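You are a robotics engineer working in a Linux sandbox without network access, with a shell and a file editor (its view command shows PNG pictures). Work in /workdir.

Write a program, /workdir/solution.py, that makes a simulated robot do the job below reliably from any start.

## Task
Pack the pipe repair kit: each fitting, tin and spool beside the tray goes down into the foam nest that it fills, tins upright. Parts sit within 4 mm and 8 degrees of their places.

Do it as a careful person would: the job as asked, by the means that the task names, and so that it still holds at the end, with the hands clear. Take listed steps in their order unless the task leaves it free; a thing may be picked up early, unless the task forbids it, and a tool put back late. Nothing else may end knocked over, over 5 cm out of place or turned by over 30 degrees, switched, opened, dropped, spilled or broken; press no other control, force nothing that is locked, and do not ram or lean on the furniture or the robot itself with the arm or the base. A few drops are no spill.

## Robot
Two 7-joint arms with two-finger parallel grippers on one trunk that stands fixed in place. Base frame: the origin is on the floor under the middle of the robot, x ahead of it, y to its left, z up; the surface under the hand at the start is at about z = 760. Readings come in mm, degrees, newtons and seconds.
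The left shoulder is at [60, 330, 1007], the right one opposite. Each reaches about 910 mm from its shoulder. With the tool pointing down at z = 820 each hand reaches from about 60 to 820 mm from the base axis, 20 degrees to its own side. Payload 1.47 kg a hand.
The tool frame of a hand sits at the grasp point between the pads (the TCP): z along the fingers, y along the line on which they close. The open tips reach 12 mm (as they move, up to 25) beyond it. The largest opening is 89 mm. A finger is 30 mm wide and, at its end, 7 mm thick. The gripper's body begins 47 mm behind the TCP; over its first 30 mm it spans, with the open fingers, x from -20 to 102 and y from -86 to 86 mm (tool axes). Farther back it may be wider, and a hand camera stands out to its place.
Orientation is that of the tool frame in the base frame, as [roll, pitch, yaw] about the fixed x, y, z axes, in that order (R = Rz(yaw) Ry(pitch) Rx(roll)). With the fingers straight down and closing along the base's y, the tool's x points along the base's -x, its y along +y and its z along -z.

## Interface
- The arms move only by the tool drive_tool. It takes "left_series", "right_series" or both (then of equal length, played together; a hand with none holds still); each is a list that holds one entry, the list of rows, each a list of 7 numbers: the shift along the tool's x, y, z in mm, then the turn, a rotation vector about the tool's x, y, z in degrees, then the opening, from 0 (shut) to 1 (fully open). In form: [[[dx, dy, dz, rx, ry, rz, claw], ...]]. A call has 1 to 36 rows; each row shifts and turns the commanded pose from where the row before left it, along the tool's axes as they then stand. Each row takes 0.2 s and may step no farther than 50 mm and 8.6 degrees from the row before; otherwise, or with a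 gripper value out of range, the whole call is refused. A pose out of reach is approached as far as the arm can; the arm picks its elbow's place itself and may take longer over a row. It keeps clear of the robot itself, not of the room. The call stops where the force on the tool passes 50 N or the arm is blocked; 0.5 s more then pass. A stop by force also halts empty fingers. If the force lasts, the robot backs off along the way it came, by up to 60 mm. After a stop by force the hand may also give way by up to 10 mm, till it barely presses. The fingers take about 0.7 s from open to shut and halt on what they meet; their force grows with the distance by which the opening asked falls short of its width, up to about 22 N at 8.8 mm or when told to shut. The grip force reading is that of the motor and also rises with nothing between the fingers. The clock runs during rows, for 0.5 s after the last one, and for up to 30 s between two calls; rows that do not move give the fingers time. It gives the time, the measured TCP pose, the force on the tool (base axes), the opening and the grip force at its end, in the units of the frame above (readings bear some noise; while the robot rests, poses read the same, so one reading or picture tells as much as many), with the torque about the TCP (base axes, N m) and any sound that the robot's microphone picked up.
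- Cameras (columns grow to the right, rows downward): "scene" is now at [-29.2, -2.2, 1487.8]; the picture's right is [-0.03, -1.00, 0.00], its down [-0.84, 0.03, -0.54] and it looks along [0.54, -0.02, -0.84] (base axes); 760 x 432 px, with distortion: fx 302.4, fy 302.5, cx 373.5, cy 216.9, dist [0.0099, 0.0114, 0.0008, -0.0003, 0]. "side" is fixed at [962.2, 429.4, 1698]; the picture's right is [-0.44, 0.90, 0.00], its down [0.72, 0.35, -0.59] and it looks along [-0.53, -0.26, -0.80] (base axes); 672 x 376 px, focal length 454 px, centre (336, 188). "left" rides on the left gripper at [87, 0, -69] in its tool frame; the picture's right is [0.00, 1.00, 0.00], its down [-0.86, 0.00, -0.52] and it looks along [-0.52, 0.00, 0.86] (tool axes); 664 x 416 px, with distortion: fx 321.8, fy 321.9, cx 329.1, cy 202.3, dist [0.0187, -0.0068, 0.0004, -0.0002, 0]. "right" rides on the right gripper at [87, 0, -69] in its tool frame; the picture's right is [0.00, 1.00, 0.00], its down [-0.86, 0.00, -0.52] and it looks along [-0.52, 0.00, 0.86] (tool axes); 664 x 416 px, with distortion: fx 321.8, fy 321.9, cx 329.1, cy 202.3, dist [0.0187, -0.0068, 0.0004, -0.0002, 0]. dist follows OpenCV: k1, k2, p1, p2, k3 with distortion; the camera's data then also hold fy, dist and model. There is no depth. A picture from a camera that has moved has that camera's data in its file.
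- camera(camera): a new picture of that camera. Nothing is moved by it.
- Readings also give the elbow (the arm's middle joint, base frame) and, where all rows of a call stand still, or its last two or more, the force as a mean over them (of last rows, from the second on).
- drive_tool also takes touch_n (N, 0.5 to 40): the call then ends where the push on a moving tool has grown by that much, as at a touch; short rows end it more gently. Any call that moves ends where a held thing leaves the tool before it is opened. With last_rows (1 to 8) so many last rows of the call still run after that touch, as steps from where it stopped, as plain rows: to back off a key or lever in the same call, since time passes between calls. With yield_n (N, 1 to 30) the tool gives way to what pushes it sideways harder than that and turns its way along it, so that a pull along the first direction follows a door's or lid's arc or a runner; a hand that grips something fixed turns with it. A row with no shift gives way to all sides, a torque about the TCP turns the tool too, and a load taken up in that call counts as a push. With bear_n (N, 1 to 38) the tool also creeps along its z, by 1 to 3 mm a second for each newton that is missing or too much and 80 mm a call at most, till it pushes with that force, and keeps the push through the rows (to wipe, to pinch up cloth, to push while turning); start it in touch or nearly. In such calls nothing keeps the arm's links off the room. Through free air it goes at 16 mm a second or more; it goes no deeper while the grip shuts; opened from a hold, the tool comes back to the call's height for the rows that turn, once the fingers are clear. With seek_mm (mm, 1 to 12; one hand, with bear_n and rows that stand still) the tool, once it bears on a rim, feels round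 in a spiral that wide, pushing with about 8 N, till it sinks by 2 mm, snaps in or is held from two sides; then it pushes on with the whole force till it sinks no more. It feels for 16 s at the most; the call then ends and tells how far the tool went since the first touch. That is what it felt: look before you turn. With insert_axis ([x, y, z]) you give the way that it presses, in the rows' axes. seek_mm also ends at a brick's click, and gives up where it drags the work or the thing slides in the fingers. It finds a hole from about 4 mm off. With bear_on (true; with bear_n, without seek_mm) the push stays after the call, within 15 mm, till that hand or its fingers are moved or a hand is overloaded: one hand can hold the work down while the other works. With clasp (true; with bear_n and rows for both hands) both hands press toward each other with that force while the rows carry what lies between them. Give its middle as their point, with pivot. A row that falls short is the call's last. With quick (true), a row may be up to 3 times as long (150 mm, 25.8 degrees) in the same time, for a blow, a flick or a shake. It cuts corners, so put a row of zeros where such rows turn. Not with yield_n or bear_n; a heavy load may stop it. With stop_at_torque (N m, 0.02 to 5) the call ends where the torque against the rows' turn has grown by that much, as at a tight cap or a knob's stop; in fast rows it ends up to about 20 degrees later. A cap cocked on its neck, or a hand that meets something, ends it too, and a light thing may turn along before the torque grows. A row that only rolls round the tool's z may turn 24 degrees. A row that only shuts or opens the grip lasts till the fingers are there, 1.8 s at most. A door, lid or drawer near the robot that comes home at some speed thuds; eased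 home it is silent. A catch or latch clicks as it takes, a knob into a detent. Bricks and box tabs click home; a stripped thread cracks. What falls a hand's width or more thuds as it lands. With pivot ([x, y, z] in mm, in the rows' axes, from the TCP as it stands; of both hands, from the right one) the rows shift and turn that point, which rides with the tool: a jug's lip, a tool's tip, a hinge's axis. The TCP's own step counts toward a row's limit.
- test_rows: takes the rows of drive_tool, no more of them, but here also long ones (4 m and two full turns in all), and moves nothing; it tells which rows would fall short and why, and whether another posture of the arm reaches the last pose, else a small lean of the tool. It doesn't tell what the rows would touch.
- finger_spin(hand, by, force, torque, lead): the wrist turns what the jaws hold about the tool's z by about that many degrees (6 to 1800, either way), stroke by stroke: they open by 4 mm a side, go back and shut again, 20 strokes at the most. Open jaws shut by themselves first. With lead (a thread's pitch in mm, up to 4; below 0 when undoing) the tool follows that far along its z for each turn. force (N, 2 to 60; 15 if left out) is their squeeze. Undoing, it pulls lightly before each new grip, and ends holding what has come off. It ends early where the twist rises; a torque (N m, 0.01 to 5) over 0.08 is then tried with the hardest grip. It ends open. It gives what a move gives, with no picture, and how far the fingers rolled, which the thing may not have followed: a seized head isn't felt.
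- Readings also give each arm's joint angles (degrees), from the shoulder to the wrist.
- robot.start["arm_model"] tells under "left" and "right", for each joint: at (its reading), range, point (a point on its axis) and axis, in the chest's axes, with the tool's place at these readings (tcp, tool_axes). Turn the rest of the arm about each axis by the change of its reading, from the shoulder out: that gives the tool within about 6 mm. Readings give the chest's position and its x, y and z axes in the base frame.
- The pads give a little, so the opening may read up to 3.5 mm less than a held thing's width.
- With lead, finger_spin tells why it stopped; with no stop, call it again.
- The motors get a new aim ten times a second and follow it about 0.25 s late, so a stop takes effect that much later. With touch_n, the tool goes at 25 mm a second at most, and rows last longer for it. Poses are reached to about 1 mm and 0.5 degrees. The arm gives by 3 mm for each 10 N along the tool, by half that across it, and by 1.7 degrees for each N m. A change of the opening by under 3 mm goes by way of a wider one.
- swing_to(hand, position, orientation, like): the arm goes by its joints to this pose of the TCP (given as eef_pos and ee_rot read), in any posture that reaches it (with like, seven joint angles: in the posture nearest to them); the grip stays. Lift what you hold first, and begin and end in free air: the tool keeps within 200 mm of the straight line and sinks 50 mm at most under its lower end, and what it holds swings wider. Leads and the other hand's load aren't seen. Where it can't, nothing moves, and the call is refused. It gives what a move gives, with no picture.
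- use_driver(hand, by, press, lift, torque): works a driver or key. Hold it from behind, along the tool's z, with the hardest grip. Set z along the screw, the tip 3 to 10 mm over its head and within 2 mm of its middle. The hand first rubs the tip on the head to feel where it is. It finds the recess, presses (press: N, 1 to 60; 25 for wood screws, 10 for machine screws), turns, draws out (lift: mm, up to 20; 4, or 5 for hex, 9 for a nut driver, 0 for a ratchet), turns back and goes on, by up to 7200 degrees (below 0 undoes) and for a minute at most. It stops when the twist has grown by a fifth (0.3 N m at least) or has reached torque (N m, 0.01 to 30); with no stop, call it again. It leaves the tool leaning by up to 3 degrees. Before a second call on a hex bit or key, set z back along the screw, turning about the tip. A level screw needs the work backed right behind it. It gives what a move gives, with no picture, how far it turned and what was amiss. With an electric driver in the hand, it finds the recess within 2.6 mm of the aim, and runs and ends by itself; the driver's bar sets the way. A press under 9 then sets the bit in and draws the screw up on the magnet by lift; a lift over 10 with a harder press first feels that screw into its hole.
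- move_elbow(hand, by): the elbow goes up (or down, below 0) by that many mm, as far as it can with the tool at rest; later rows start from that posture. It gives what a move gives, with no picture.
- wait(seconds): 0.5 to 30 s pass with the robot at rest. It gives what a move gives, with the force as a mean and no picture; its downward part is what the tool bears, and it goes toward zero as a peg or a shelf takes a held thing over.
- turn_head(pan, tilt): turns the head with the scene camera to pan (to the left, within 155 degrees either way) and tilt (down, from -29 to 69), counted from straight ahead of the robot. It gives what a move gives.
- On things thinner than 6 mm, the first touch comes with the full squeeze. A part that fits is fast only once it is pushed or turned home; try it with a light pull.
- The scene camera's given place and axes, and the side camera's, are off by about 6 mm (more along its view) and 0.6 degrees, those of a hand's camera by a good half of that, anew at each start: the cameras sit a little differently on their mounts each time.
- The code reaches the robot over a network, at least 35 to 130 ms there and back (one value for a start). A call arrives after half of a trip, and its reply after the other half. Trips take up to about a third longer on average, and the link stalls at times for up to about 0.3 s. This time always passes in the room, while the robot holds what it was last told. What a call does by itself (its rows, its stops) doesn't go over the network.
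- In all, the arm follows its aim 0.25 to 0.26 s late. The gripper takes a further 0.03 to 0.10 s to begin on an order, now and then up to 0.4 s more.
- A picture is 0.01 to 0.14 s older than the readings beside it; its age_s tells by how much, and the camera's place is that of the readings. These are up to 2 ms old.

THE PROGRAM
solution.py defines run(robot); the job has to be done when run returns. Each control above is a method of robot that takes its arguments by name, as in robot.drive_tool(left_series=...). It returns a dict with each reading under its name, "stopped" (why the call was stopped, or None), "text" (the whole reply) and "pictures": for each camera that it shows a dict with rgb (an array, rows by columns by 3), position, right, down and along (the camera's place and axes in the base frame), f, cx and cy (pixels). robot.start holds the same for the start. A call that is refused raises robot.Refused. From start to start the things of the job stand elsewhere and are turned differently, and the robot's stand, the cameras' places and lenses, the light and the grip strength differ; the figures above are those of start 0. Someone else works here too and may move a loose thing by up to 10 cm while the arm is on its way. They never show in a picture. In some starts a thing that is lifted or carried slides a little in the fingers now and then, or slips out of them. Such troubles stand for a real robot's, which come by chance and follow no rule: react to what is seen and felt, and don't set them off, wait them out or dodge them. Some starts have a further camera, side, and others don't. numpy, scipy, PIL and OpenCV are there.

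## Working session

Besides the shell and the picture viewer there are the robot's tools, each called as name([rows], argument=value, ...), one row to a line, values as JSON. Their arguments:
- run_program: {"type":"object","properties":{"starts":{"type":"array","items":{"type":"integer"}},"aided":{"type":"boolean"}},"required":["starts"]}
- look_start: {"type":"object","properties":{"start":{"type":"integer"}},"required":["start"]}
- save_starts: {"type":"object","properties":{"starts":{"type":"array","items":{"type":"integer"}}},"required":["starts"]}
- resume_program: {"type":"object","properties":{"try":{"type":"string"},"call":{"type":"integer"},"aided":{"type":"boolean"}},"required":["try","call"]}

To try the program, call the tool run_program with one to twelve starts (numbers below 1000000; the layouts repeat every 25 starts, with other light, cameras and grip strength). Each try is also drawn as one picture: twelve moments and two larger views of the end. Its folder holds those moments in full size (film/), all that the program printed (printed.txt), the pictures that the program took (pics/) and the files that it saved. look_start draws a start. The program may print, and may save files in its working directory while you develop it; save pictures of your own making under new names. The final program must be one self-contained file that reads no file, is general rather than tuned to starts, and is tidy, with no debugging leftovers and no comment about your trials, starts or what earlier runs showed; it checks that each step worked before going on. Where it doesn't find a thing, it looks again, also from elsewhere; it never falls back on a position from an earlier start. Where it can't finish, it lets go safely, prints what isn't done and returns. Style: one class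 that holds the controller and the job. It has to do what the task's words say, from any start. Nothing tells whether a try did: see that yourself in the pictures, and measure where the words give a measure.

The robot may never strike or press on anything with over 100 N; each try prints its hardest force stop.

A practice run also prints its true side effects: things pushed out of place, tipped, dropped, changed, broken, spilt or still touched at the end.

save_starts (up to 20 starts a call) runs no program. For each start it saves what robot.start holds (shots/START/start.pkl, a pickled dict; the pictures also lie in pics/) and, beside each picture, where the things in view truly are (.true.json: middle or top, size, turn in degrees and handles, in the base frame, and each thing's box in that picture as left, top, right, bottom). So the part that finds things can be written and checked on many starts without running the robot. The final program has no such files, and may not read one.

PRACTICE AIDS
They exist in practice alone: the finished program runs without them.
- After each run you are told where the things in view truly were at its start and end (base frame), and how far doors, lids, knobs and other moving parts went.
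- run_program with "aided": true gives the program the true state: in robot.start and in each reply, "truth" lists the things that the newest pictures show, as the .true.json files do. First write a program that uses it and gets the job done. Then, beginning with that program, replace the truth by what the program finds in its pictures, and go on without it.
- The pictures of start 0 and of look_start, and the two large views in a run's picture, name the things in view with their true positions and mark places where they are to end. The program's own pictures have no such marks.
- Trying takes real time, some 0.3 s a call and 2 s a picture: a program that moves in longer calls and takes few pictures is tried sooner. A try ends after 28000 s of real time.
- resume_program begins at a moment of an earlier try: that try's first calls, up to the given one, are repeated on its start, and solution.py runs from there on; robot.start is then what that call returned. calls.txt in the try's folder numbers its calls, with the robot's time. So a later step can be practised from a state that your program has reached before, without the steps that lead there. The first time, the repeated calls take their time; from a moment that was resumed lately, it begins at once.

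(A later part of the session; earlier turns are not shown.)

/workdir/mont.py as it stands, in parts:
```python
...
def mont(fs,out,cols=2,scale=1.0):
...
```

run_program(starts=[100,101,102,103,104,105,106,107,108,109,110,111])

```text
start 100: the program ran to its end; ended at 574 s after 311 calls; force stops 0; side effects: none; picture: runs/017_start100/film.png
truly, at the start (base frame, mm): cement tin middle [563.0, -366.0, 796.0], turned 40.0 degrees; primer tin middle [666.0, 359.0, 792.0], turned -134.0 degrees; slip coupling middle [579.0, 471.0, 787.0], turned 3.0 degrees; slip coupling middle [453.0, -266.0, 787.0], turned 129.0 degrees; slip coupling middle [656.0, -42.0, 787.0], turned -96.0 degrees; thread tape spool middle [488.0, 486.0, 771.0], turned 110.0 degrees; thread tape spool middle [339.0, -420.0, 771.0], turned -59.0 degrees; slip cross middle [629.0, -240.0, 777.0], turned 16.0 degrees; slip tee middle [476.0, 374.0, 777.0], turned 88.0 degrees; slip tee middle [314.0, -194.0, 777.0], turned 87.0 degrees; red-handled valve middle [269.0, -100.0, 790.0], turned 174.0 degrees; slip elbow middle [661.0, 141.0, 777.0], turned -128.0 degrees; slip elbow middle [286.0, 298.0, 777.0], turned -49.0 degrees; brass hex plug middle [300.0, 10.0, 775.0], turned -26.0 degrees; brass hex plug middle [337.0, 411.0, 775.0], turned -165.0 degrees; pipe end cap middle [579.0, 342.0, 773.0], turned 170.0 degrees
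truly, at the end (base frame, mm): cement tin middle [560.0, 232.0, 804.0], turned 103.0 degrees; primer tin middle [561.0, 166.0, 800.0], turned -157.0 degrees; slip coupling middle [560.0, 108.0, 795.0], turned -47.0 degrees; slip coupling middle [561.0, 51.0, 795.0], turned 169.0 degrees; slip coupling middle [562.0, -6.0, 795.0], turned -80.0 degrees; thread tape spool middle [560.0, -84.0, 779.0], turned 56.0 degrees; thread tape spool middle [482.0, -86.0, 779.0], turned -15.0 degrees; slip cross middle [478.0, 221.0, 785.0], turned 90.0 degrees; slip tee middle [479.0, 22.0, 785.0], turned -90.0 degrees; slip tee middle [479.0, 123.0, 785.0], turned 90.0 degrees; red-handled valve middle [387.0, 213.0, 798.0], turned -90.0 degrees; slip elbow middle [384.0, 40.0, 785.0], turned -1.0 degrees; slip elbow middle [384.0, 120.0, 785.0], turned -91.0 degrees; brass hex plug middle [371.0, -27.0, 783.0], turned -29.0 degrees; brass hex plug middle [424.0, -30.0, 783.0], turned 150.0 degrees; pipe end cap middle [419.0, -77.0, 781.0], turned 117.0 degrees
the fingers did not close on the coupling
all parts are in their nests

start 101: the program ran to its end; ended at 540 s after 293 calls; force stops 0; side effects: none; picture: runs/017_start101/film.png
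truly, at the start (base frame, mm): cement tin middle [667.0, -285.0, 796.0], turned 127.0 degrees; primer tin middle [571.0, 444.0, 792.0], turned -3.0 degrees; slip coupling middle [326.0, 429.0, 787.0], turned 168.0 degrees; slip coupling middle [660.0, -178.0, 787.0], turned 126.0 degrees; slip coupling middle [575.0, -283.0, 787.0], turned 70.0 degrees; thread tape spool middle [449.0, 416.0, 771.0], turned -132.0 degrees; thread tape spool middle [413.0, -341.0, 771.0], turned 79.0 degrees; slip cross middle [476.0, -242.0, 777.0], turned -86.0 degrees; slip tee middle [279.0, 257.0, 777.0], turned 81.0 degrees; slip tee middle [363.0, -218.0, 777.0], turned -174.0 degrees; red-handled valve middle [264.0, -308.0, 790.0], turned 25.0 degrees; slip elbow middle [665.0, 145.0, 777.0], turned 11.0 degrees; slip elbow middle [307.0, 363.0, 777.0], turned -3.0 degrees; brass hex plug middle [528.0, 350.0, 775.0], turned 166.0 degrees; brass hex plug middle [661.0, 320.0, 775.0], turned 148.0 degrees; pipe end cap middle [284.0, 135.0, 773.0], turned -37.0 degrees
truly, at the end (base frame, mm): cement tin middle [560.0, 232.0, 804.0], turned -171.0 degrees; primer tin middle [562.0, 165.0, 800.0], turned -41.0 degrees; slip coupling middle [561.0, 106.0, 795.0], turned 117.0 degrees; slip coupling middle [562.0, -5.0, 795.0], turned 148.0 degrees; slip coupling middle [562.0, 51.0, 795.0], turned 84.0 degrees; thread tape spool middle [560.0, -85.0, 779.0], turned 180.0 degrees; thread tape spool middle [482.0, -85.0, 779.0], turned 105.0 degrees; slip cross middle [478.0, 222.0, 785.0], turned -90.0 degrees; slip tee middle [479.0, 123.0, 785.0], turned 90.0 degrees; slip tee middle [477.0, 22.0, 785.0], turned -90.0 degrees; red-handled valve middle [388.0, 213.0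, 798.0], turned 90.0 degrees; slip elbow middle [384.0, 39.0, 785.0], turned 1.0 degrees; slip elbow middle [385.0, 119.0, 785.0], turned -89.0 degrees; brass hex plug middle [371.0, -27.0, 783.0], turned 91.0 degrees; brass hex plug middle [424.0, -30.0, 783.0], turned 91.0 degrees; pipe end cap middle [419.0, -76.0, 781.0], turned -57.0 degrees
all parts are in their nests

start 102: the program ran to its end; ended at 609 s after 327 calls; force stops 0; side effects: none; picture: runs/017_start102/film.png
truly, at the start (base frame, mm): cement tin middle [502.0, -390.0, 796.0], turned -53.0 degrees; primer tin middle [630.0, 366.0, 792.0], turned -16.0 degrees; slip coupling middle [639.0, 254.0, 787.0], turned 11.0 degrees; slip coupling middle [604.0, -500.0, 787.0], turned -66.0 degrees; slip coupling middle [553.0, -285.0, 787.0], turned -79.0 degrees; thread tape spool middle [310.0, 361.0, 771.0], turned 118.0 degrees; thread tape spool middle [362.0, -442.0, 771.0], turned 132.0 degrees; slip cross middle [611.0, -376.0, 777.0], turned 39.0 degrees; slip tee middle [397.0, 251.0, 777.0], turned -34.0 degrees; slip tee middle [389.0, -340.0, 777.0], turned -151.0 degrees; red-handled valve middle [239.0, -326.0, 790.0], turned -116.0 degrees; slip elbow middle [670.0, 70.0, 777.0], turned 11.0 degrees; slip elbow middle [285.0, 239.0, 777.0], turned -105.0 degrees; brass hex plug middle [283.0, 91.0, 775.0], turned -157.0 degrees; brass hex plug middle [563.0, 259.0, 775.0], turned 117.0 degrees; pipe end cap middle [473.0, 248.0, 773.0], turned -89.0 degrees
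truly, at the end (base frame, mm): cement tin middle [561.0, 132.0, 804.0], turned -7.0 degrees; primer tin middle [561.0, 67.0, 800.0], turned -40.0 degrees; slip coupling middle [562.0, -50.0, 795.0], turned 0.0 degrees; slip coupling middle [562.0, 7.0, 795.0], turned -7.0 degrees; slip coupling middle [562.0, -105.0, 795.0], turned -62.0 degrees; thread tape spool middle [560.0, -185.0, 779.0], turned 70.0 degrees; thread tape spool middle [482.0, -186.0, 779.0], turned -180.0 degrees; slip cross middle [477.0, 122.0, 785.0], turned 90.0 degrees; slip tee middle [479.0, 21.0, 785.0], turned 90.0 degrees; slip tee middle [479.0, -77.0, 785.0], turned -90.0 degrees; red-handled valve middle [387.0, 113.0, 798.0], turned -90.0 degrees; slip elbow middle [385.0, -61.0, 785.0], turned 0.0 degrees; slip elbow middle [384.0, 19.0, 785.0], turned -89.0 degrees; brass hex plug middle [371.0, -126.0, 783.0], turned 148.0 degrees; brass hex plug middle [424.0, -130.0, 783.0], turned 90.0 degrees; pipe end cap middle [390.0, -211.0, 781.0], turned -134.0 degrees
the fingers did not close on the cross
stopped in row 7 (right hand): the held thing left the tool; the commanded pose is now the measured one
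all parts are in their nests

start 103: the program ran to its end; ended at 547 s after 306 calls; force stops 0; side effects: none; picture: runs/017_start103/film.png
truly, at the start (base frame, mm): cement tin middle [461.0, -419.0, 796.0], turned -44.0 degrees; primer tin middle [579.0, 435.0, 792.0], turned -93.0 degrees; slip coupling middle [271.0, 416.0, 787.0], turned 151.0 degrees; slip coupling middle [396.0, -305.0, 787.0], turned -125.0 degrees; slip coupling middle [573.0, -191.0, 787.0], turned -47.0 degrees; thread tape spool middle [465.0, 459.0, 771.0], turned -59.0 degrees; thread tape spool middle [293.0, -381.0, 771.0], turned 51.0 degrees; slip cross middle [596.0, -292.0, 777.0], turned -154.0 degrees; slip tee middle [404.0, 363.0, 777.0], turned 177.0 degrees; slip tee middle [277.0, -147.0, 777.0], turned 98.0 degrees; red-handled valve middle [476.0, -243.0, 790.0], turned 124.0 degrees; slip elbow middle [587.0, 331.0, 777.0], turned -119.0 degrees; slip elbow middle [281.0, 343.0, 777.0], turned 5.0 degrees; brass hex plug middle [278.0, 271.0, 775.0], turned -61.0 degrees; brass hex plug middle [654.0, 448.0, 775.0], turned -111.0 degrees; pipe end cap middle [294.0, 118.0, 773.0], turned 36.0 degrees
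truly, at the end (base frame, mm): cement tin middle [561.0, 232.0, 804.0], turned 35.0 degrees; primer tin middle [561.0, 166.0, 800.0], turned -114.0 degrees; slip coupling middle [562.0, 107.0, 795.0], turned 88.0 degrees; slip coupling middle [561.0, 50.0, 795.0], turned -93.0 degrees; slip coupling middle [561.0, -5.0, 795.0], turned -27.0 degrees; thread tape spool middle [560.0, -85.0, 779.0], turned -122.0 degrees; thread tape spool middle [481.0, -86.0, 779.0], turned 95.0 degrees; slip cross middle [478.0, 222.0, 785.0], turned -90.0 degrees; slip tee middle [479.0, 23.0, 785.0], turned -90.0 degrees; slip tee middle [479.0, 121.0, 785.0], turned 90.0 degrees; red-handled valve middle [387.0, 213.0, 798.0], turned -90.0 degrees; slip elbow middle [385.0, 119.0, 785.0], turned -90.0 degrees; slip elbow middle [385.0, 38.0, 785.0], turned 0.0 degrees; brass hex plug middle [371.0, -27.0, 783.0], turned -88.0 degrees; brass hex plug middle [424.0, -31.0, 783.0], turned -151.0 degrees; pipe end cap middle [392.0, -112.0, 781.0], turned 11.0 degrees
the fingers did not close on the plug
all parts are in their nests

start 104: the program ran to its end; ended at 545 s after 290 calls; force stops 0; side effects: none; picture: runs/017_start104/film.png
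truly, at the start (base frame, mm): cement tin middle [634.0, -153.0, 796.0], turned -9.0 degrees; primer tin middle [642.0, 403.0, 792.0], turned -106.0 degrees; slip coupling middle [651.0, 307.0, 787.0], turned -98.0 degrees; slip coupling middle [640.0, 94.0, 787.0], turned -6.0 degrees; slip coupling middle [413.0, -369.0, 787.0], turned 4.0 degrees; thread tape spool middle [502.0, 497.0, 771.0], turned 3.0 degrees; thread tape spool middle [343.0, -318.0, 771.0], turned 69.0 degrees; slip cross middle [496.0, -211.0, 777.0], turned -121.0 degrees; slip tee middle [372.0, 407.0, 777.0], turned 174.0 degrees; slip tee middle [343.0, -214.0, 777.0], turned 176.0 degrees; red-handled valve middle [279.0, -110.0, 790.0], turned -111.0 degrees; slip elbow middle [506.0, 413.0, 777.0], turned 90.0 degrees; slip elbow middle [280.0, 310.0, 777.0], turned -93.0 degrees; brass hex plug middle [266.0, 185.0, 775.0], turned 56.0 degrees; brass hex plug middle [411.0, 487.0, 775.0], turned -176.0 degrees; pipe end cap middle [328.0, 519.0, 773.0], turned -159.0 degrees
truly, at the end (base frame, mm): cement tin middle [561.0, 282.0, 804.0], turned 19.0 degrees; primer tin middle [562.0, 215.0, 800.0], turned -137.0 degrees; slip coupling middle [560.0, 158.0, 795.0], turned -111.0 degrees; slip coupling middle [562.0, 45.0, 795.0], turned -8.0 degrees; slip coupling middle [562.0, 100.0, 795.0], turned 48.0 degrees; thread tape spool middle [560.0, -35.0, 779.0], turned -60.0 degrees; thread tape spool middle [482.0, -35.0, 779.0], turned 107.0 degrees; slip cross middle [478.0, 273.0, 785.0], turned -90.0 degrees; slip tee middle [479.0, 171.0, 785.0], turned 90.0 degrees; slip tee middle [479.0, 73.0, 785.0], turned -90.0 degrees; red-handled valve middle [388.0, 263.0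, 798.0], turned -90.0 degrees; slip elbow middle [385.0, 90.0, 785.0], turned 0.0 degrees; slip elbow middle [385.0, 169.0, 785.0], turned -90.0 degrees; brass hex plug middle [371.0, 23.0, 783.0], turned 30.0 degrees; brass hex plug middle [424.0, 20.0, 783.0], turned 89.0 degrees; pipe end cap middle [391.0, -62.0, 781.0], turned 118.0 degrees
all parts are in their nests

start 105: the program ran to its end; ended at 577 s after 304 calls; force stops 0; side effects: none; picture: runs/017_start105/film.png
truly, at the start (base frame, mm): cement tin middle [516.0, -257.0, 796.0], turned -162.0 degrees; primer tin middle [560.0, 430.0, 792.0], turned 178.0 degrees; slip coupling middle [664.0, 167.0, 787.0], turned -53.0 degrees; slip coupling middle [620.0, -183.0, 787.0], turned 83.0 degrees; slip coupling middle [509.0, -333.0, 787.0], turned -179.0 degrees; thread tape spool middle [569.0, 530.0, 771.0], turned 161.0 degrees; thread tape spool middle [392.0, -370.0, 771.0], turned 151.0 degrees; slip cross middle [503.0, -153.0, 777.0], turned -73.0 degrees; slip tee middle [388.0, 461.0, 777.0], turned 127.0 degrees; slip tee middle [271.0, -21.0, 777.0], turned -124.0 degrees; red-handled valve middle [291.0, -294.0, 790.0], turned 57.0 degrees; slip elbow middle [277.0, 535.0, 777.0], turned 61.0 degrees; slip elbow middle [263.0, 282.0, 777.0], turned -177.0 degrees; brass hex plug middle [492.0, 433.0, 775.0], turned -73.0 degrees; brass hex plug middle [649.0, 392.0, 775.0], turned 129.0 degrees; pipe end cap middle [279.0, 464.0, 773.0], turned -30.0 degrees
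truly, at the end (base frame, mm): cement tin middle [561.0, 282.0, 804.0], turned -86.0 degrees; primer tin middle [561.0, 216.0, 800.0], turned 158.0 degrees; slip coupling middle [562.0, 157.0, 795.0], turned -59.0 degrees; slip coupling middle [562.0, 45.0, 795.0], turned 97.0 degrees; slip coupling middle [562.0, 101.0, 795.0], turned -143.0 degrees; thread tape spool middle [560.0, -35.0, 779.0], turned 96.0 degrees; thread tape spool middle [482.0, -36.0, 779.0], turned -162.0 degrees; slip cross middle [478.0, 273.0, 785.0], turned -90.0 degrees; slip tee middle [479.0, 171.0, 785.0], turned 90.0 degrees; slip tee middle [479.0, 73.0, 785.0], turned -90.0 degrees; red-handled valve middle [387.0, 262.0, 798.0], turned 90.0 degrees; slip elbow middle [385.0, 90.0, 785.0], turned 1.0 degrees; slip elbow middle [383.0, 168.0, 785.0], turned -90.0 degrees; brass hex plug middle [371.0, 23.0, 783.0], turned -150.0 degrees; brass hex plug middle [424.0, 20.0, 783.0], turned 91.0 degrees; pipe end cap middle [368.0, -23.0, 781.0], turned -128.0 degrees
all parts are in their nests

start 106: the program ran to its end; ended at 582 s after 308 calls; force stops 0; side effects: none; picture: runs/017_start106/film.png
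truly, at the start (base frame, mm): cement tin middle [517.0, -465.0, 796.0], turned -58.0 degrees; primer tin middle [616.0, 389.0, 792.0], turned 162.0 degrees; slip coupling middle [668.0, 2.0, 787.0], turned -90.0 degrees; slip coupling middle [577.0, -304.0, 787.0], turned 112.0 degrees; slip coupling middle [665.0, -194.0, 787.0], turned 164.0 degrees; thread tape spool middle [481.0, 403.0, 771.0], turned -165.0 degrees; thread tape spool middle [491.0, -371.0, 771.0], turned 134.0 degrees; slip cross middle [665.0, -101.0, 777.0], turned 178.0 degrees; slip tee middle [384.0, 314.0, 777.0], turned -176.0 degrees; slip tee middle [486.0, -276.0, 777.0], turned 7.0 degrees; red-handled valve middle [300.0, -354.0, 790.0], turned 171.0 degrees; slip elbow middle [533.0, 287.0, 777.0], turned -42.0 degrees; slip elbow middle [331.0, 396.0, 777.0], turned 180.0 degrees; brass hex plug middle [288.0, 223.0, 775.0], turned -101.0 degrees; brass hex plug middle [661.0, 304.0, 775.0], turned -51.0 degrees; pipe end cap middle [254.0, -11.0, 773.0], turned -160.0 degrees
truly, at the end (base frame, mm): cement tin middle [561.0, 182.0, 804.0], turned 14.0 degrees; primer tin middle [561.0, 116.0, 800.0], turned 131.0 degrees; slip coupling middle [562.0, -56.0, 795.0], turned -89.0 degrees; slip coupling middle [562.0, 57.0, 795.0], turned 137.0 degrees; slip coupling middle [562.0, 1.0, 795.0], turned 170.0 degrees; thread tape spool middle [560.0, -134.0, 779.0], turned 148.0 degrees; thread tape spool middle [482.0, -135.0, 779.0], turned 167.0 degrees; slip cross middle [478.0, 172.0, 785.0], turned 180.0 degrees; slip tee middle [479.0, -27.0, 785.0], turned -90.0 degrees; slip tee middle [479.0, 72.0, 785.0], turned 90.0 degrees; red-handled valve middle [387.0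, 163.0, 798.0], turned -90.0 degrees; slip elbow middle [385.0, 69.0, 785.0], turned -89.0 degrees; slip elbow middle [385.0, -10.0, 785.0], turned 0.0 degrees; brass hex plug middle [424.0, -80.0, 783.0], turned -151.0 degrees; brass hex plug middle [371.0, -76.0, 783.0], turned -90.0 degrees; pipe end cap middle [369.0, -123.0, 781.0], turned 163.0 degrees
the fingers did not close on the cap
all parts are in their nests

start 107: the program ran to its end; ended at 684 s after 355 calls; force stops 0; side effects: none; picture: runs/017_start107/film.png
truly, at the start (base frame, mm): cement tin middle [575.0, -372.0, 796.0], turned 141.0 degrees; primer tin middle [479.0, 396.0, 792.0], turned -116.0 degrees; slip coupling middle [657.0, 93.0, 787.0], turned 114.0 degrees; slip coupling middle [590.0, -286.0, 787.0], turned 69.0 degrees; slip coupling middle [502.0, -365.0, 787.0], turned -111.0 degrees; thread tape spool middle [364.0, 415.0, 771.0], turned -66.0 degrees; thread tape spool middle [434.0, -474.0, 771.0], turned 14.0 degrees; slip cross middle [498.0, -248.0, 777.0], turned 109.0 degrees; slip tee middle [366.0, 318.0, 777.0], turned -84.0 degrees; slip tee middle [389.0, -265.0, 777.0], turned -15.0 degrees; red-handled valve middle [299.0, -341.0, 790.0], turned -94.0 degrees; slip elbow middle [500.0, 284.0, 777.0], turned -170.0 degrees; slip elbow middle [269.0, 321.0, 777.0], turned -19.0 degrees; brass hex plug middle [281.0, 146.0, 775.0], turned 173.0 degrees; brass hex plug middle [575.0, 333.0, 775.0], turned -69.0 degrees; pipe end cap middle [251.0, 228.0, 773.0], turned -175.0 degrees
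truly, at the end (base frame, mm): cement tin middle [561.0, 182.0, 804.0], turned -168.0 degrees; primer tin middle [562.0, 116.0, 800.0], turned -147.0 degrees; slip coupling middle [561.0, 56.0, 795.0], turned 106.0 degrees; slip coupling middle [562.0, -54.0, 795.0], turned 97.0 degrees; slip coupling middle [562.0, 0.0, 795.0], turned -72.0 degrees; thread tape spool middle [560.0, -135.0, 779.0], turned -123.0 degrees; thread tape spool middle [482.0, -136.0, 779.0], turned 58.0 degrees; slip cross middle [478.0, 172.0, 785.0], turned -180.0 degrees; slip tee middle [479.0, -29.0, 785.0], turned -90.0 degrees; slip tee middle [479.0, 73.0, 785.0], turned 90.0 degrees; red-handled valve middle [387.0, 162.0, 798.0], turned -90.0 degrees; slip elbow middle [385.0, -10.0, 785.0], turned 0.0 degrees; slip elbow middle [385.0, 69.0, 785.0], turned -89.0 degrees; brass hex plug middle [371.0, -77.0, 783.0], turned 151.0 degrees; brass hex plug middle [424.0, -80.0, 783.0], turned 92.0 degrees; pipe end cap middle [391.0, -161.0, 781.0], turned 140.0 degrees
stopped in row 7 (left hand): the held thing left the tool; the commanded pose is now the measured one
all parts are in their nests

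start 108: the program ran to its end; ended at 543 s after 304 calls; force stops 0; side effects: none; picture: runs/017_start108/film.png
truly, at the start (base frame, mm): cement tin middle [637.0, -364.0, 796.0], turned -157.0 degrees; primer tin middle [564.0, 349.0, 792.0], turned 77.0 degrees; slip coupling middle [478.0, 357.0, 787.0], turned 168.0 degrees; slip coupling middle [314.0, -189.0, 787.0], turned 35.0 degrees; slip coupling middle [643.0, -61.0, 787.0], turned 100.0 degrees; thread tape spool middle [667.0, 435.0, 771.0], turned -49.0 degrees; thread tape spool middle [538.0, -421.0, 771.0], turned 126.0 degrees; slip cross middle [527.0, -223.0, 777.0], turned -48.0 degrees; slip tee middle [453.0, 460.0, 777.0], turned 170.0 degrees; slip tee middle [364.0, -271.0, 777.0], turned -97.0 degrees; red-handled valve middle [278.0, -289.0, 790.0], turned -116.0 degrees; slip elbow middle [665.0, 139.0, 777.0], turned 21.0 degrees; slip elbow middle [286.0, 50.0, 777.0], turned -27.0 degrees; brass hex plug middle [269.0, 168.0, 775.0], turned -172.0 degrees; brass hex plug middle [652.0, 248.0, 775.0], turned 100.0 degrees; pipe end cap middle [279.0, -27.0, 773.0], turned 30.0 degrees
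truly, at the end (base frame, mm): cement tin middle [561.0, 232.0, 804.0], turned -89.0 degrees; primer tin middle [561.0, 165.0, 800.0], turned 57.0 degrees; slip coupling middle [562.0, 107.0, 795.0], turned 139.0 degrees; slip coupling middle [561.0, -6.0, 795.0], turned 66.0 degrees; slip coupling middle [562.0, 51.0, 795.0], turned 110.0 degrees; thread tape spool middle [560.0, -85.0, 779.0], turned -90.0 degrees; thread tape spool middle [482.0, -85.0, 779.0], turned 165.0 degrees; slip cross middle [478.0, 221.0, 785.0], turned 0.0 degrees; slip tee middle [481.0, 121.0, 785.0], turned 89.0 degrees; slip tee middle [479.0, 23.0, 785.0], turned -90.0 degrees; red-handled valve middle [387.0, 212.0, 798.0], turned -90.0 degrees; slip elbow middle [384.0, 118.0, 785.0], turned -90.0 degrees; slip elbow middle [385.0, 39.0, 785.0], turned -1.0 degrees; brass hex plug middle [371.0, -27.0, 783.0], turned 149.0 degrees; brass hex plug middle [424.0, -30.0, 783.0], turned 90.0 degrees; pipe end cap middle [368.0, -73.0, 781.0], turned 18.0 degrees
the fingers did not close on the elbow
all parts are in their nests

start 109: the program ran to its end; ended at 570 s after 307 calls; force stops 0; side effects: none; picture: runs/017_start109/film.png
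truly, at the start (base frame, mm): cement tin middle [661.0, -229.0, 796.0], turned -11.0 degrees; primer tin middle [541.0, 454.0, 792.0], turned -144.0 degrees; slip coupling middle [457.0, 476.0, 787.0], turned 113.0 degrees; slip coupling middle [565.0, -189.0, 787.0], turned 111.0 degrees; slip coupling middle [664.0, 0.0, 787.0], turned 0.0 degrees; thread tape spool middle [386.0, 507.0, 771.0], turned -179.0 degrees; thread tape spool middle [273.0, -319.0, 771.0], turned 76.0 degrees; slip cross middle [485.0, -221.0, 777.0], turned -171.0 degrees; slip tee middle [430.0, 383.0, 777.0], turned 170.0 degrees; slip tee middle [372.0, -199.0, 777.0], turned -76.0 degrees; red-handled valve middle [270.0, 36.0, 790.0], turned 118.0 degrees; slip elbow middle [277.0, 513.0, 777.0], turned -160.0 degrees; slip elbow middle [318.0, 386.0, 777.0], turned 34.0 degrees; brass hex plug middle [278.0, 179.0, 775.0], turned 83.0 degrees; brass hex plug middle [515.0, 377.0, 775.0], turned -145.0 degrees; pipe end cap middle [246.0, 271.0, 773.0], turned 165.0 degrees
truly, at the end (base frame, mm): cement tin middle [562.0, 283.0, 804.0], turned 38.0 degrees; primer tin middle [562.0, 215.0, 800.0], turned -179.0 degrees; slip coupling middle [562.0, 157.0, 795.0], turned 82.0 degrees; slip coupling middle [562.0, 101.0, 795.0], turned 146.0 degrees; slip coupling middle [562.0, 45.0, 795.0], turned -4.0 degrees; thread tape spool middle [561.0, -36.0, 779.0], turned 119.0 degrees; thread tape spool middle [480.0, -35.0, 779.0], turned 109.0 degrees; slip cross middle [477.0, 271.0, 785.0], turned -91.0 degrees; slip tee middle [480.0, 171.0, 785.0], turned 90.0 degrees; slip tee middle [479.0, 72.0, 785.0], turned -90.0 degrees; red-handled valve middle [387.0, 263.0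, 798.0], turned 90.0 degrees; slip elbow middle [385.0, 170.0, 785.0], turned -90.0 degrees; slip elbow middle [385.0, 90.0, 785.0], turned 0.0 degrees; brass hex plug middle [371.0, 23.0, 783.0], turned 91.0 degrees; brass hex plug middle [424.0, 19.0, 783.0], turned 151.0 degrees; pipe end cap middle [420.0, -26.0, 781.0], turned -127.0 degrees
the fingers did not close on the cap
all parts are in their nests

start 110: the program ran to its end; ended at 550 s after 293 calls; force stops 0; side effects: none; picture: runs/017_start110/film.png
truly, at the start (base frame, mm): cement tin middle [656.0, -406.0, 796.0], turned -112.0 degrees; primer tin middle [543.0, 461.0, 792.0], turned 39.0 degrees; slip coupling middle [661.0, 70.0, 787.0], turned 8.0 degrees; slip coupling middle [634.0, -171.0, 787.0], turned 174.0 degrees; slip coupling middle [388.0, -254.0, 787.0], turned 32.0 degrees; thread tape spool middle [332.0, 438.0, 771.0], turned -138.0 degrees; thread tape spool middle [405.0, -448.0, 771.0], turned -140.0 degrees; slip cross middle [477.0, -213.0, 777.0], turned -83.0 degrees; slip tee middle [551.0, 354.0, 777.0], turned 30.0 degrees; slip tee middle [517.0, -391.0, 777.0], turned 150.0 degrees; red-handled valve middle [305.0, -228.0, 790.0], turned -44.0 degrees; slip elbow middle [657.0, 382.0, 777.0], turned -147.0 degrees; slip elbow middle [278.0, 312.0, 777.0], turned 96.0 degrees; brass hex plug middle [364.0, 337.0, 775.0], turned 23.0 degrees; brass hex plug middle [624.0, 480.0, 775.0], turned 177.0 degrees; pipe end cap middle [288.0, 162.0, 773.0], turned -42.0 degrees
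truly, at the end (base frame, mm): cement tin middle [562.0, 232.0, 804.0], turned -45.0 degrees; primer tin middle [561.0, 167.0, 800.0], turned -2.0 degrees; slip coupling middle [561.0, 107.0, 795.0], turned 12.0 degrees; slip coupling middle [562.0, 51.0, 795.0], turned -163.0 degrees; slip coupling middle [561.0, -6.0, 795.0], turned 62.0 degrees; thread tape spool middle [560.0, -85.0, 779.0], turned 168.0 degrees; thread tape spool middle [483.0, -84.0, 779.0], turned -85.0 degrees; slip cross middle [477.0, 222.0, 785.0], turned 0.0 degrees; slip tee middle [480.0, 123.0, 785.0], turned 90.0 degrees; slip tee middle [478.0, 21.0, 785.0], turned -90.0 degrees; red-handled valve middle [387.0, 213.0, 798.0], turned -90.0 degrees; slip elbow middle [385.0, 119.0, 785.0], turned -90.0 degrees; slip elbow middle [385.0, 40.0, 785.0], turned 0.0 degrees; brass hex plug middle [371.0, -27.0, 783.0], turned -30.0 degrees; brass hex plug middle [424.0, -30.0, 783.0], turned 90.0 degrees; pipe end cap middle [419.0, -77.0, 781.0], turned -82.0 degrees
all parts are in their nests

start 111: the program ran to its end; ended at 544 s after 292 calls; force stops 0; side effects: none; picture: runs/017_start111/film.png
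truly, at the start (base frame, mm): cement tin middle [633.0, -445.0, 796.0], turned -137.0 degrees; primer tin middle [548.0, 247.0, 792.0], turned 128.0 degrees; slip coupling middle [647.0, 89.0, 787.0], turned 64.0 degrees; slip coupling middle [279.0, -497.0, 787.0], turned 10.0 degrees; slip coupling middle [638.0, -248.0, 787.0], turned -92.0 degrees; thread tape spool middle [552.0, 345.0, 771.0], turned -55.0 degrees; thread tape spool middle [521.0, -471.0, 771.0], turned -59.0 degrees; slip cross middle [497.0, -316.0, 777.0], turned -64.0 degrees; slip tee middle [312.0, 238.0, 777.0], turned -142.0 degrees; slip tee middle [382.0, -329.0, 777.0], turned 123.0 degrees; red-handled valve middle [290.0, -359.0, 790.0], turned -100.0 degrees; slip elbow middle [638.0, 235.0, 777.0], turned 27.0 degrees; slip elbow middle [365.0, 363.0, 777.0], turned 101.0 degrees; brass hex plug middle [254.0, 100.0, 775.0], turned 94.0 degrees; brass hex plug middle [265.0, 14.0, 775.0], turned 90.0 degrees; pipe end cap middle [287.0, -146.0, 773.0], turned 44.0 degrees
truly, at the end (base frame, mm): cement tin middle [561.0, 132.0, 804.0], turned -85.0 degrees; primer tin middle [561.0, 67.0, 800.0], turned 119.0 degrees; slip coupling middle [561.0, -50.0, 795.0], turned 60.0 degrees; slip coupling middle [562.0, 7.0, 795.0], turned 84.0 degrees; slip coupling middle [562.0, -105.0, 795.0], turned -81.0 degrees; thread tape spool middle [560.0, -184.0, 779.0], turned -106.0 degrees; thread tape spool middle [481.0, -186.0, 779.0], turned -15.0 degrees; slip cross middle [478.0, 123.0, 785.0], turned 0.0 degrees; slip tee middle [479.0, -77.0, 785.0], turned -90.0 degrees; slip tee middle [479.0, 23.0, 785.0], turned 90.0 degrees; red-handled valve middle [386.0, 113.0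, 798.0], turned -90.0 degrees; slip elbow middle [385.0, -60.0, 785.0], turned 0.0 degrees; slip elbow middle [384.0, 19.0, 785.0], turned -89.0 degrees; brass hex plug middle [424.0, -129.0, 783.0], turned 90.0 degrees; brass hex plug middle [370.0, -126.0, 783.0], turned 90.0 degrees; pipe end cap middle [367.0, -173.0, 781.0], turned 19.0 degrees
all parts are in their nests
```

```bash
cd /workdir; ls runs | tail -20; ls runs/017_start100; ls runs/017_start100/film runs/017_start100/pics | head -80; cat mont.py; md5sum solution.py; wc -l solution.py
```

```text
015_start34
015_start36
016_start28
016_start30
016_start36
016_start37
016_start38
016_start39
017_start100
017_start101
017_start102
017_start103
017_start104
017_start105
017_start106
017_start107
017_start108
017_start109
017_start110
017_start111
calls.txt
film
film.png
pics
printed.txt
solution.py
runs/017_start100/film:
00_0s.png
01_25s.png
02_70s.png
03_95s.png
04_123s.png
05_155s.png
06_198s.png
07_249s.png
08_314s.png
09_391s.png
10_485s.png
11_574s.png

runs/017_start100/pics:
000_left.json
000_left.png
000_right.json
000_right.png
000_scene.json
000_scene.png
000_side.json
000_side.png
005_left.json
005_left.png
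008_left.json
008_left.png
011_left.json
011_left.png
013_left.json
013_left.png
016_left.json
016_left.png
018_left.json
018_left.png
023_right.json
023_right.png
026_right.json
026_right.png
029_right.json
029_right.png
031_right.json
031_right.png
034_right.json
034_right.png
036_right.json
036_right.png
039_right.json
039_right.png
044_right.json
044_right.png
048_right.json
048_right.png
053_right.json
053_right.png
056_right.json
056_right.png
061_right.json
061_right.png
065_right.json
065_right.png
071_right.json
071_right.png
073_right.json
073_right.png
078_right.json
078_right.png
082_right.json
082_right.png
088_right.json
088_right.png
090_right.json
090_right.png
095_right.json
095_right.png
098_right.json
098_right.png
107_right.json
107_right.png
109_right.json
import cv2,sys,numpy as np
def mont(fs,out,cols=2,scale=1.0):
    ims=[]
    for f in fs:
        im=cv2.imread(f) if isinstance(f,str) else f.copy()
        if scale!=1: im=cv2.resize(im,None,fx=scale,fy=scale,interpolation=cv2.INTER_AREA if scale<1 else cv2.INTER_CUBIC)
        if isinstance(f,str): cv2.putText(im,f.split('/')[-1],(5,15),0,.5,(255,0,255),1)
        ims.append(im)
    H=max(i.shape[0] for i in ims);W=max(i.shape[1] for i in ims)
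    ims=[np.pad(i,((0,H-i.shape[0]),(0,W-i.shape[1]),(0,0))) for i in ims]
    while len(ims)%cols: ims.append(np.zeros_like(ims[0]))
    cv2.imwrite(out,np.vstack([np.hstack(ims[i:i+cols]) for i in range(0,len(ims),cols)]))
if __name__=='__main__':
    mont(sys.argv[3:],'/workdir/v/a.png',int(sys.argv[1]),float(sys.argv[2]))
e31c51f4b9db44be4f711d09ac930f3f  solution.py
1604 solution.py
```

```bash
cd /workdir; for s in 100 101 102 103 104 105 106 107 108 109 110 111; do echo $s $(ls runs/017_start$s/pics/*.png | tail -4 | xargs -n1 basename); cmp runs/017_start$s/solution.py solution.py; done; cat runs/017_start100/printed.txt
```

```text
100 345_left.png 348_left.png 350_left.png 352_left.png
101 326_left.png 329_left.png 331_left.png 333_left.png
102 362_left.png 365_left.png 367_left.png 369_left.png
103 339_left.png 342_left.png 344_left.png 346_left.png
104 323_left.png 326_left.png 328_left.png 330_left.png
105 338_left.png 341_left.png 343_left.png 345_left.png
106 344_left.png 347_left.png 349_left.png 351_left.png
107 391_left.png 394_left.png 396_left.png 398_left.png
108 338_left.png 341_left.png 343_left.png 345_left.png
109 341_left.png 344_left.png 346_left.png 348_left.png
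110 327_left.png 330_left.png 333_left.png 335_left.png
111 326_left.png 329_left.png 331_left.png 333_left.png
the fingers did not close on the coupling
all parts are in their nests
```

View /workdir/runs/017_start100/film.png

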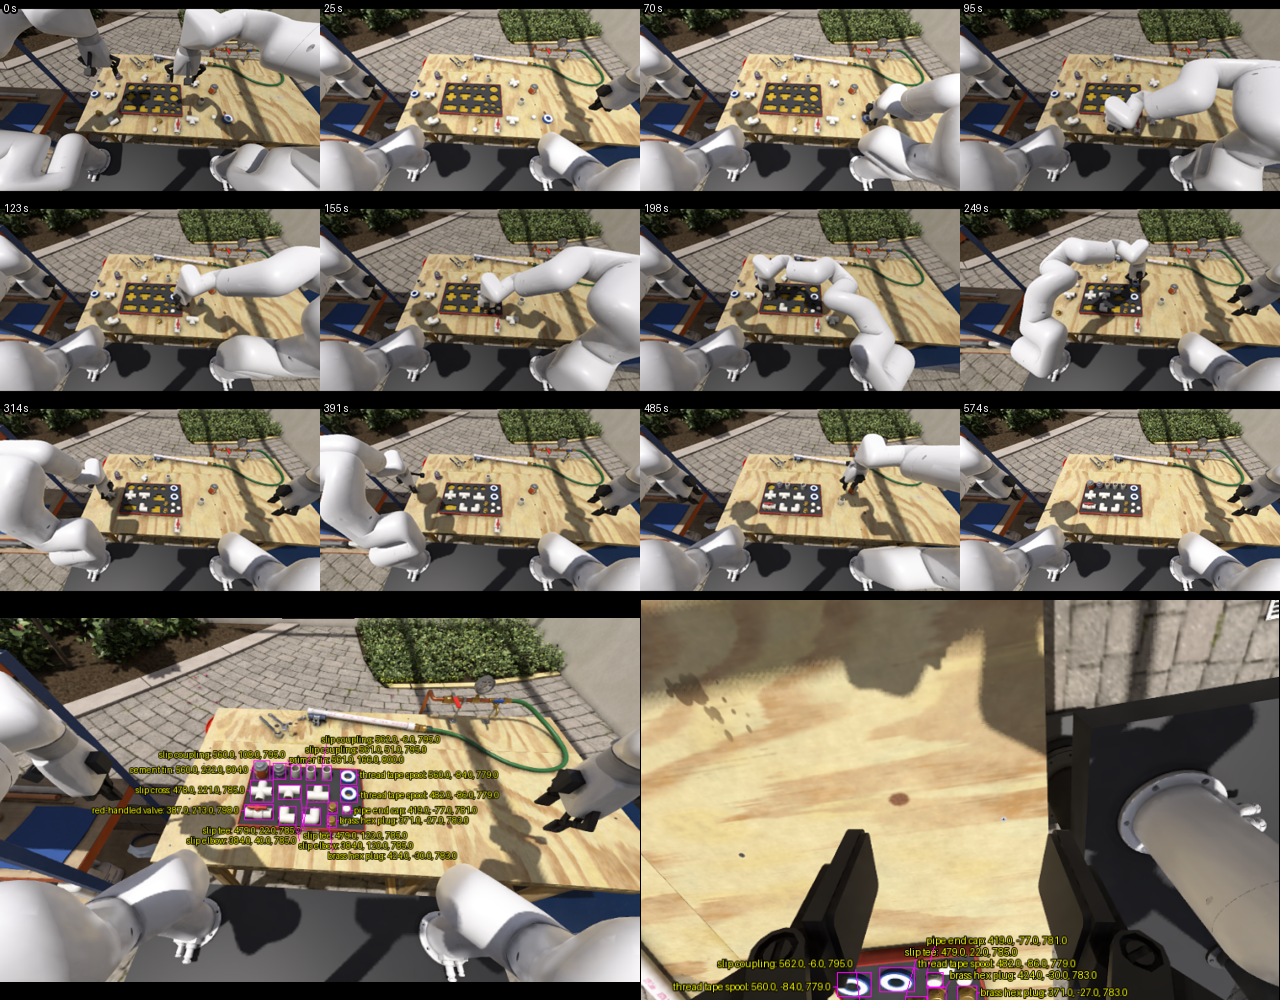

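```bash
cd /workdir; python mont.py 2 1.0 runs/017_start100/pics/345_left.png runs/017_start100/pics/348_left.png runs/017_start100/pics/350_left.png runs/017_start100/pics/352_left.png; tail -12 runs/017_start100/calls.txt
```

```text
300 557.1 s drive_tool
301 558.1 s drive_tool
302 559.5 s drive_tool
303 559.6 s camera
304 561.0 s drive_tool
305 562.5 s swing_to
306 562.5 s camera
307 565.1 s swing_to
308 565.2 s camera
309 567.7 s swing_to
310 567.8 s camera
311 573.7 s swing_to
```

View /workdir/v/a.png

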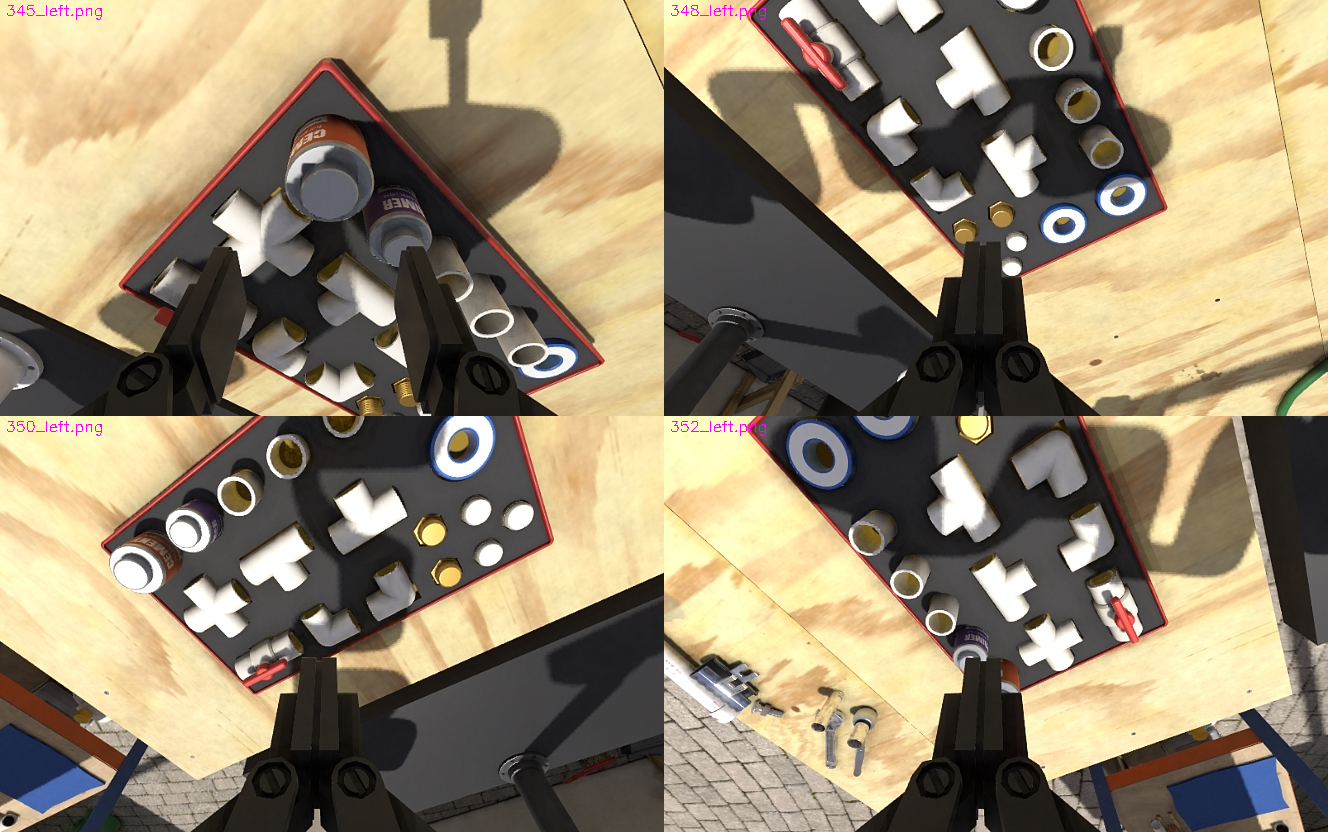

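```bash
cd /workdir; python - <<'E'
import glob,cv2
from mont import mont
fs=[sorted(glob.glob(f'runs/017_start{s}/pics/*.png'))[-2] for s in range(101,112)]
def lab(f):
    im=cv2.imread(f); cv2.putText(im,f.split('/')[1],(5,400),0,.7,(255,0,255),2); return im
mont([lab(f) for f in fs[:6]],'v/e1.png',2,1.0)
mont([lab(f) for f in fs[6:]],'v/e2.png',2,1.0)
E
```

```text
(no output)
```

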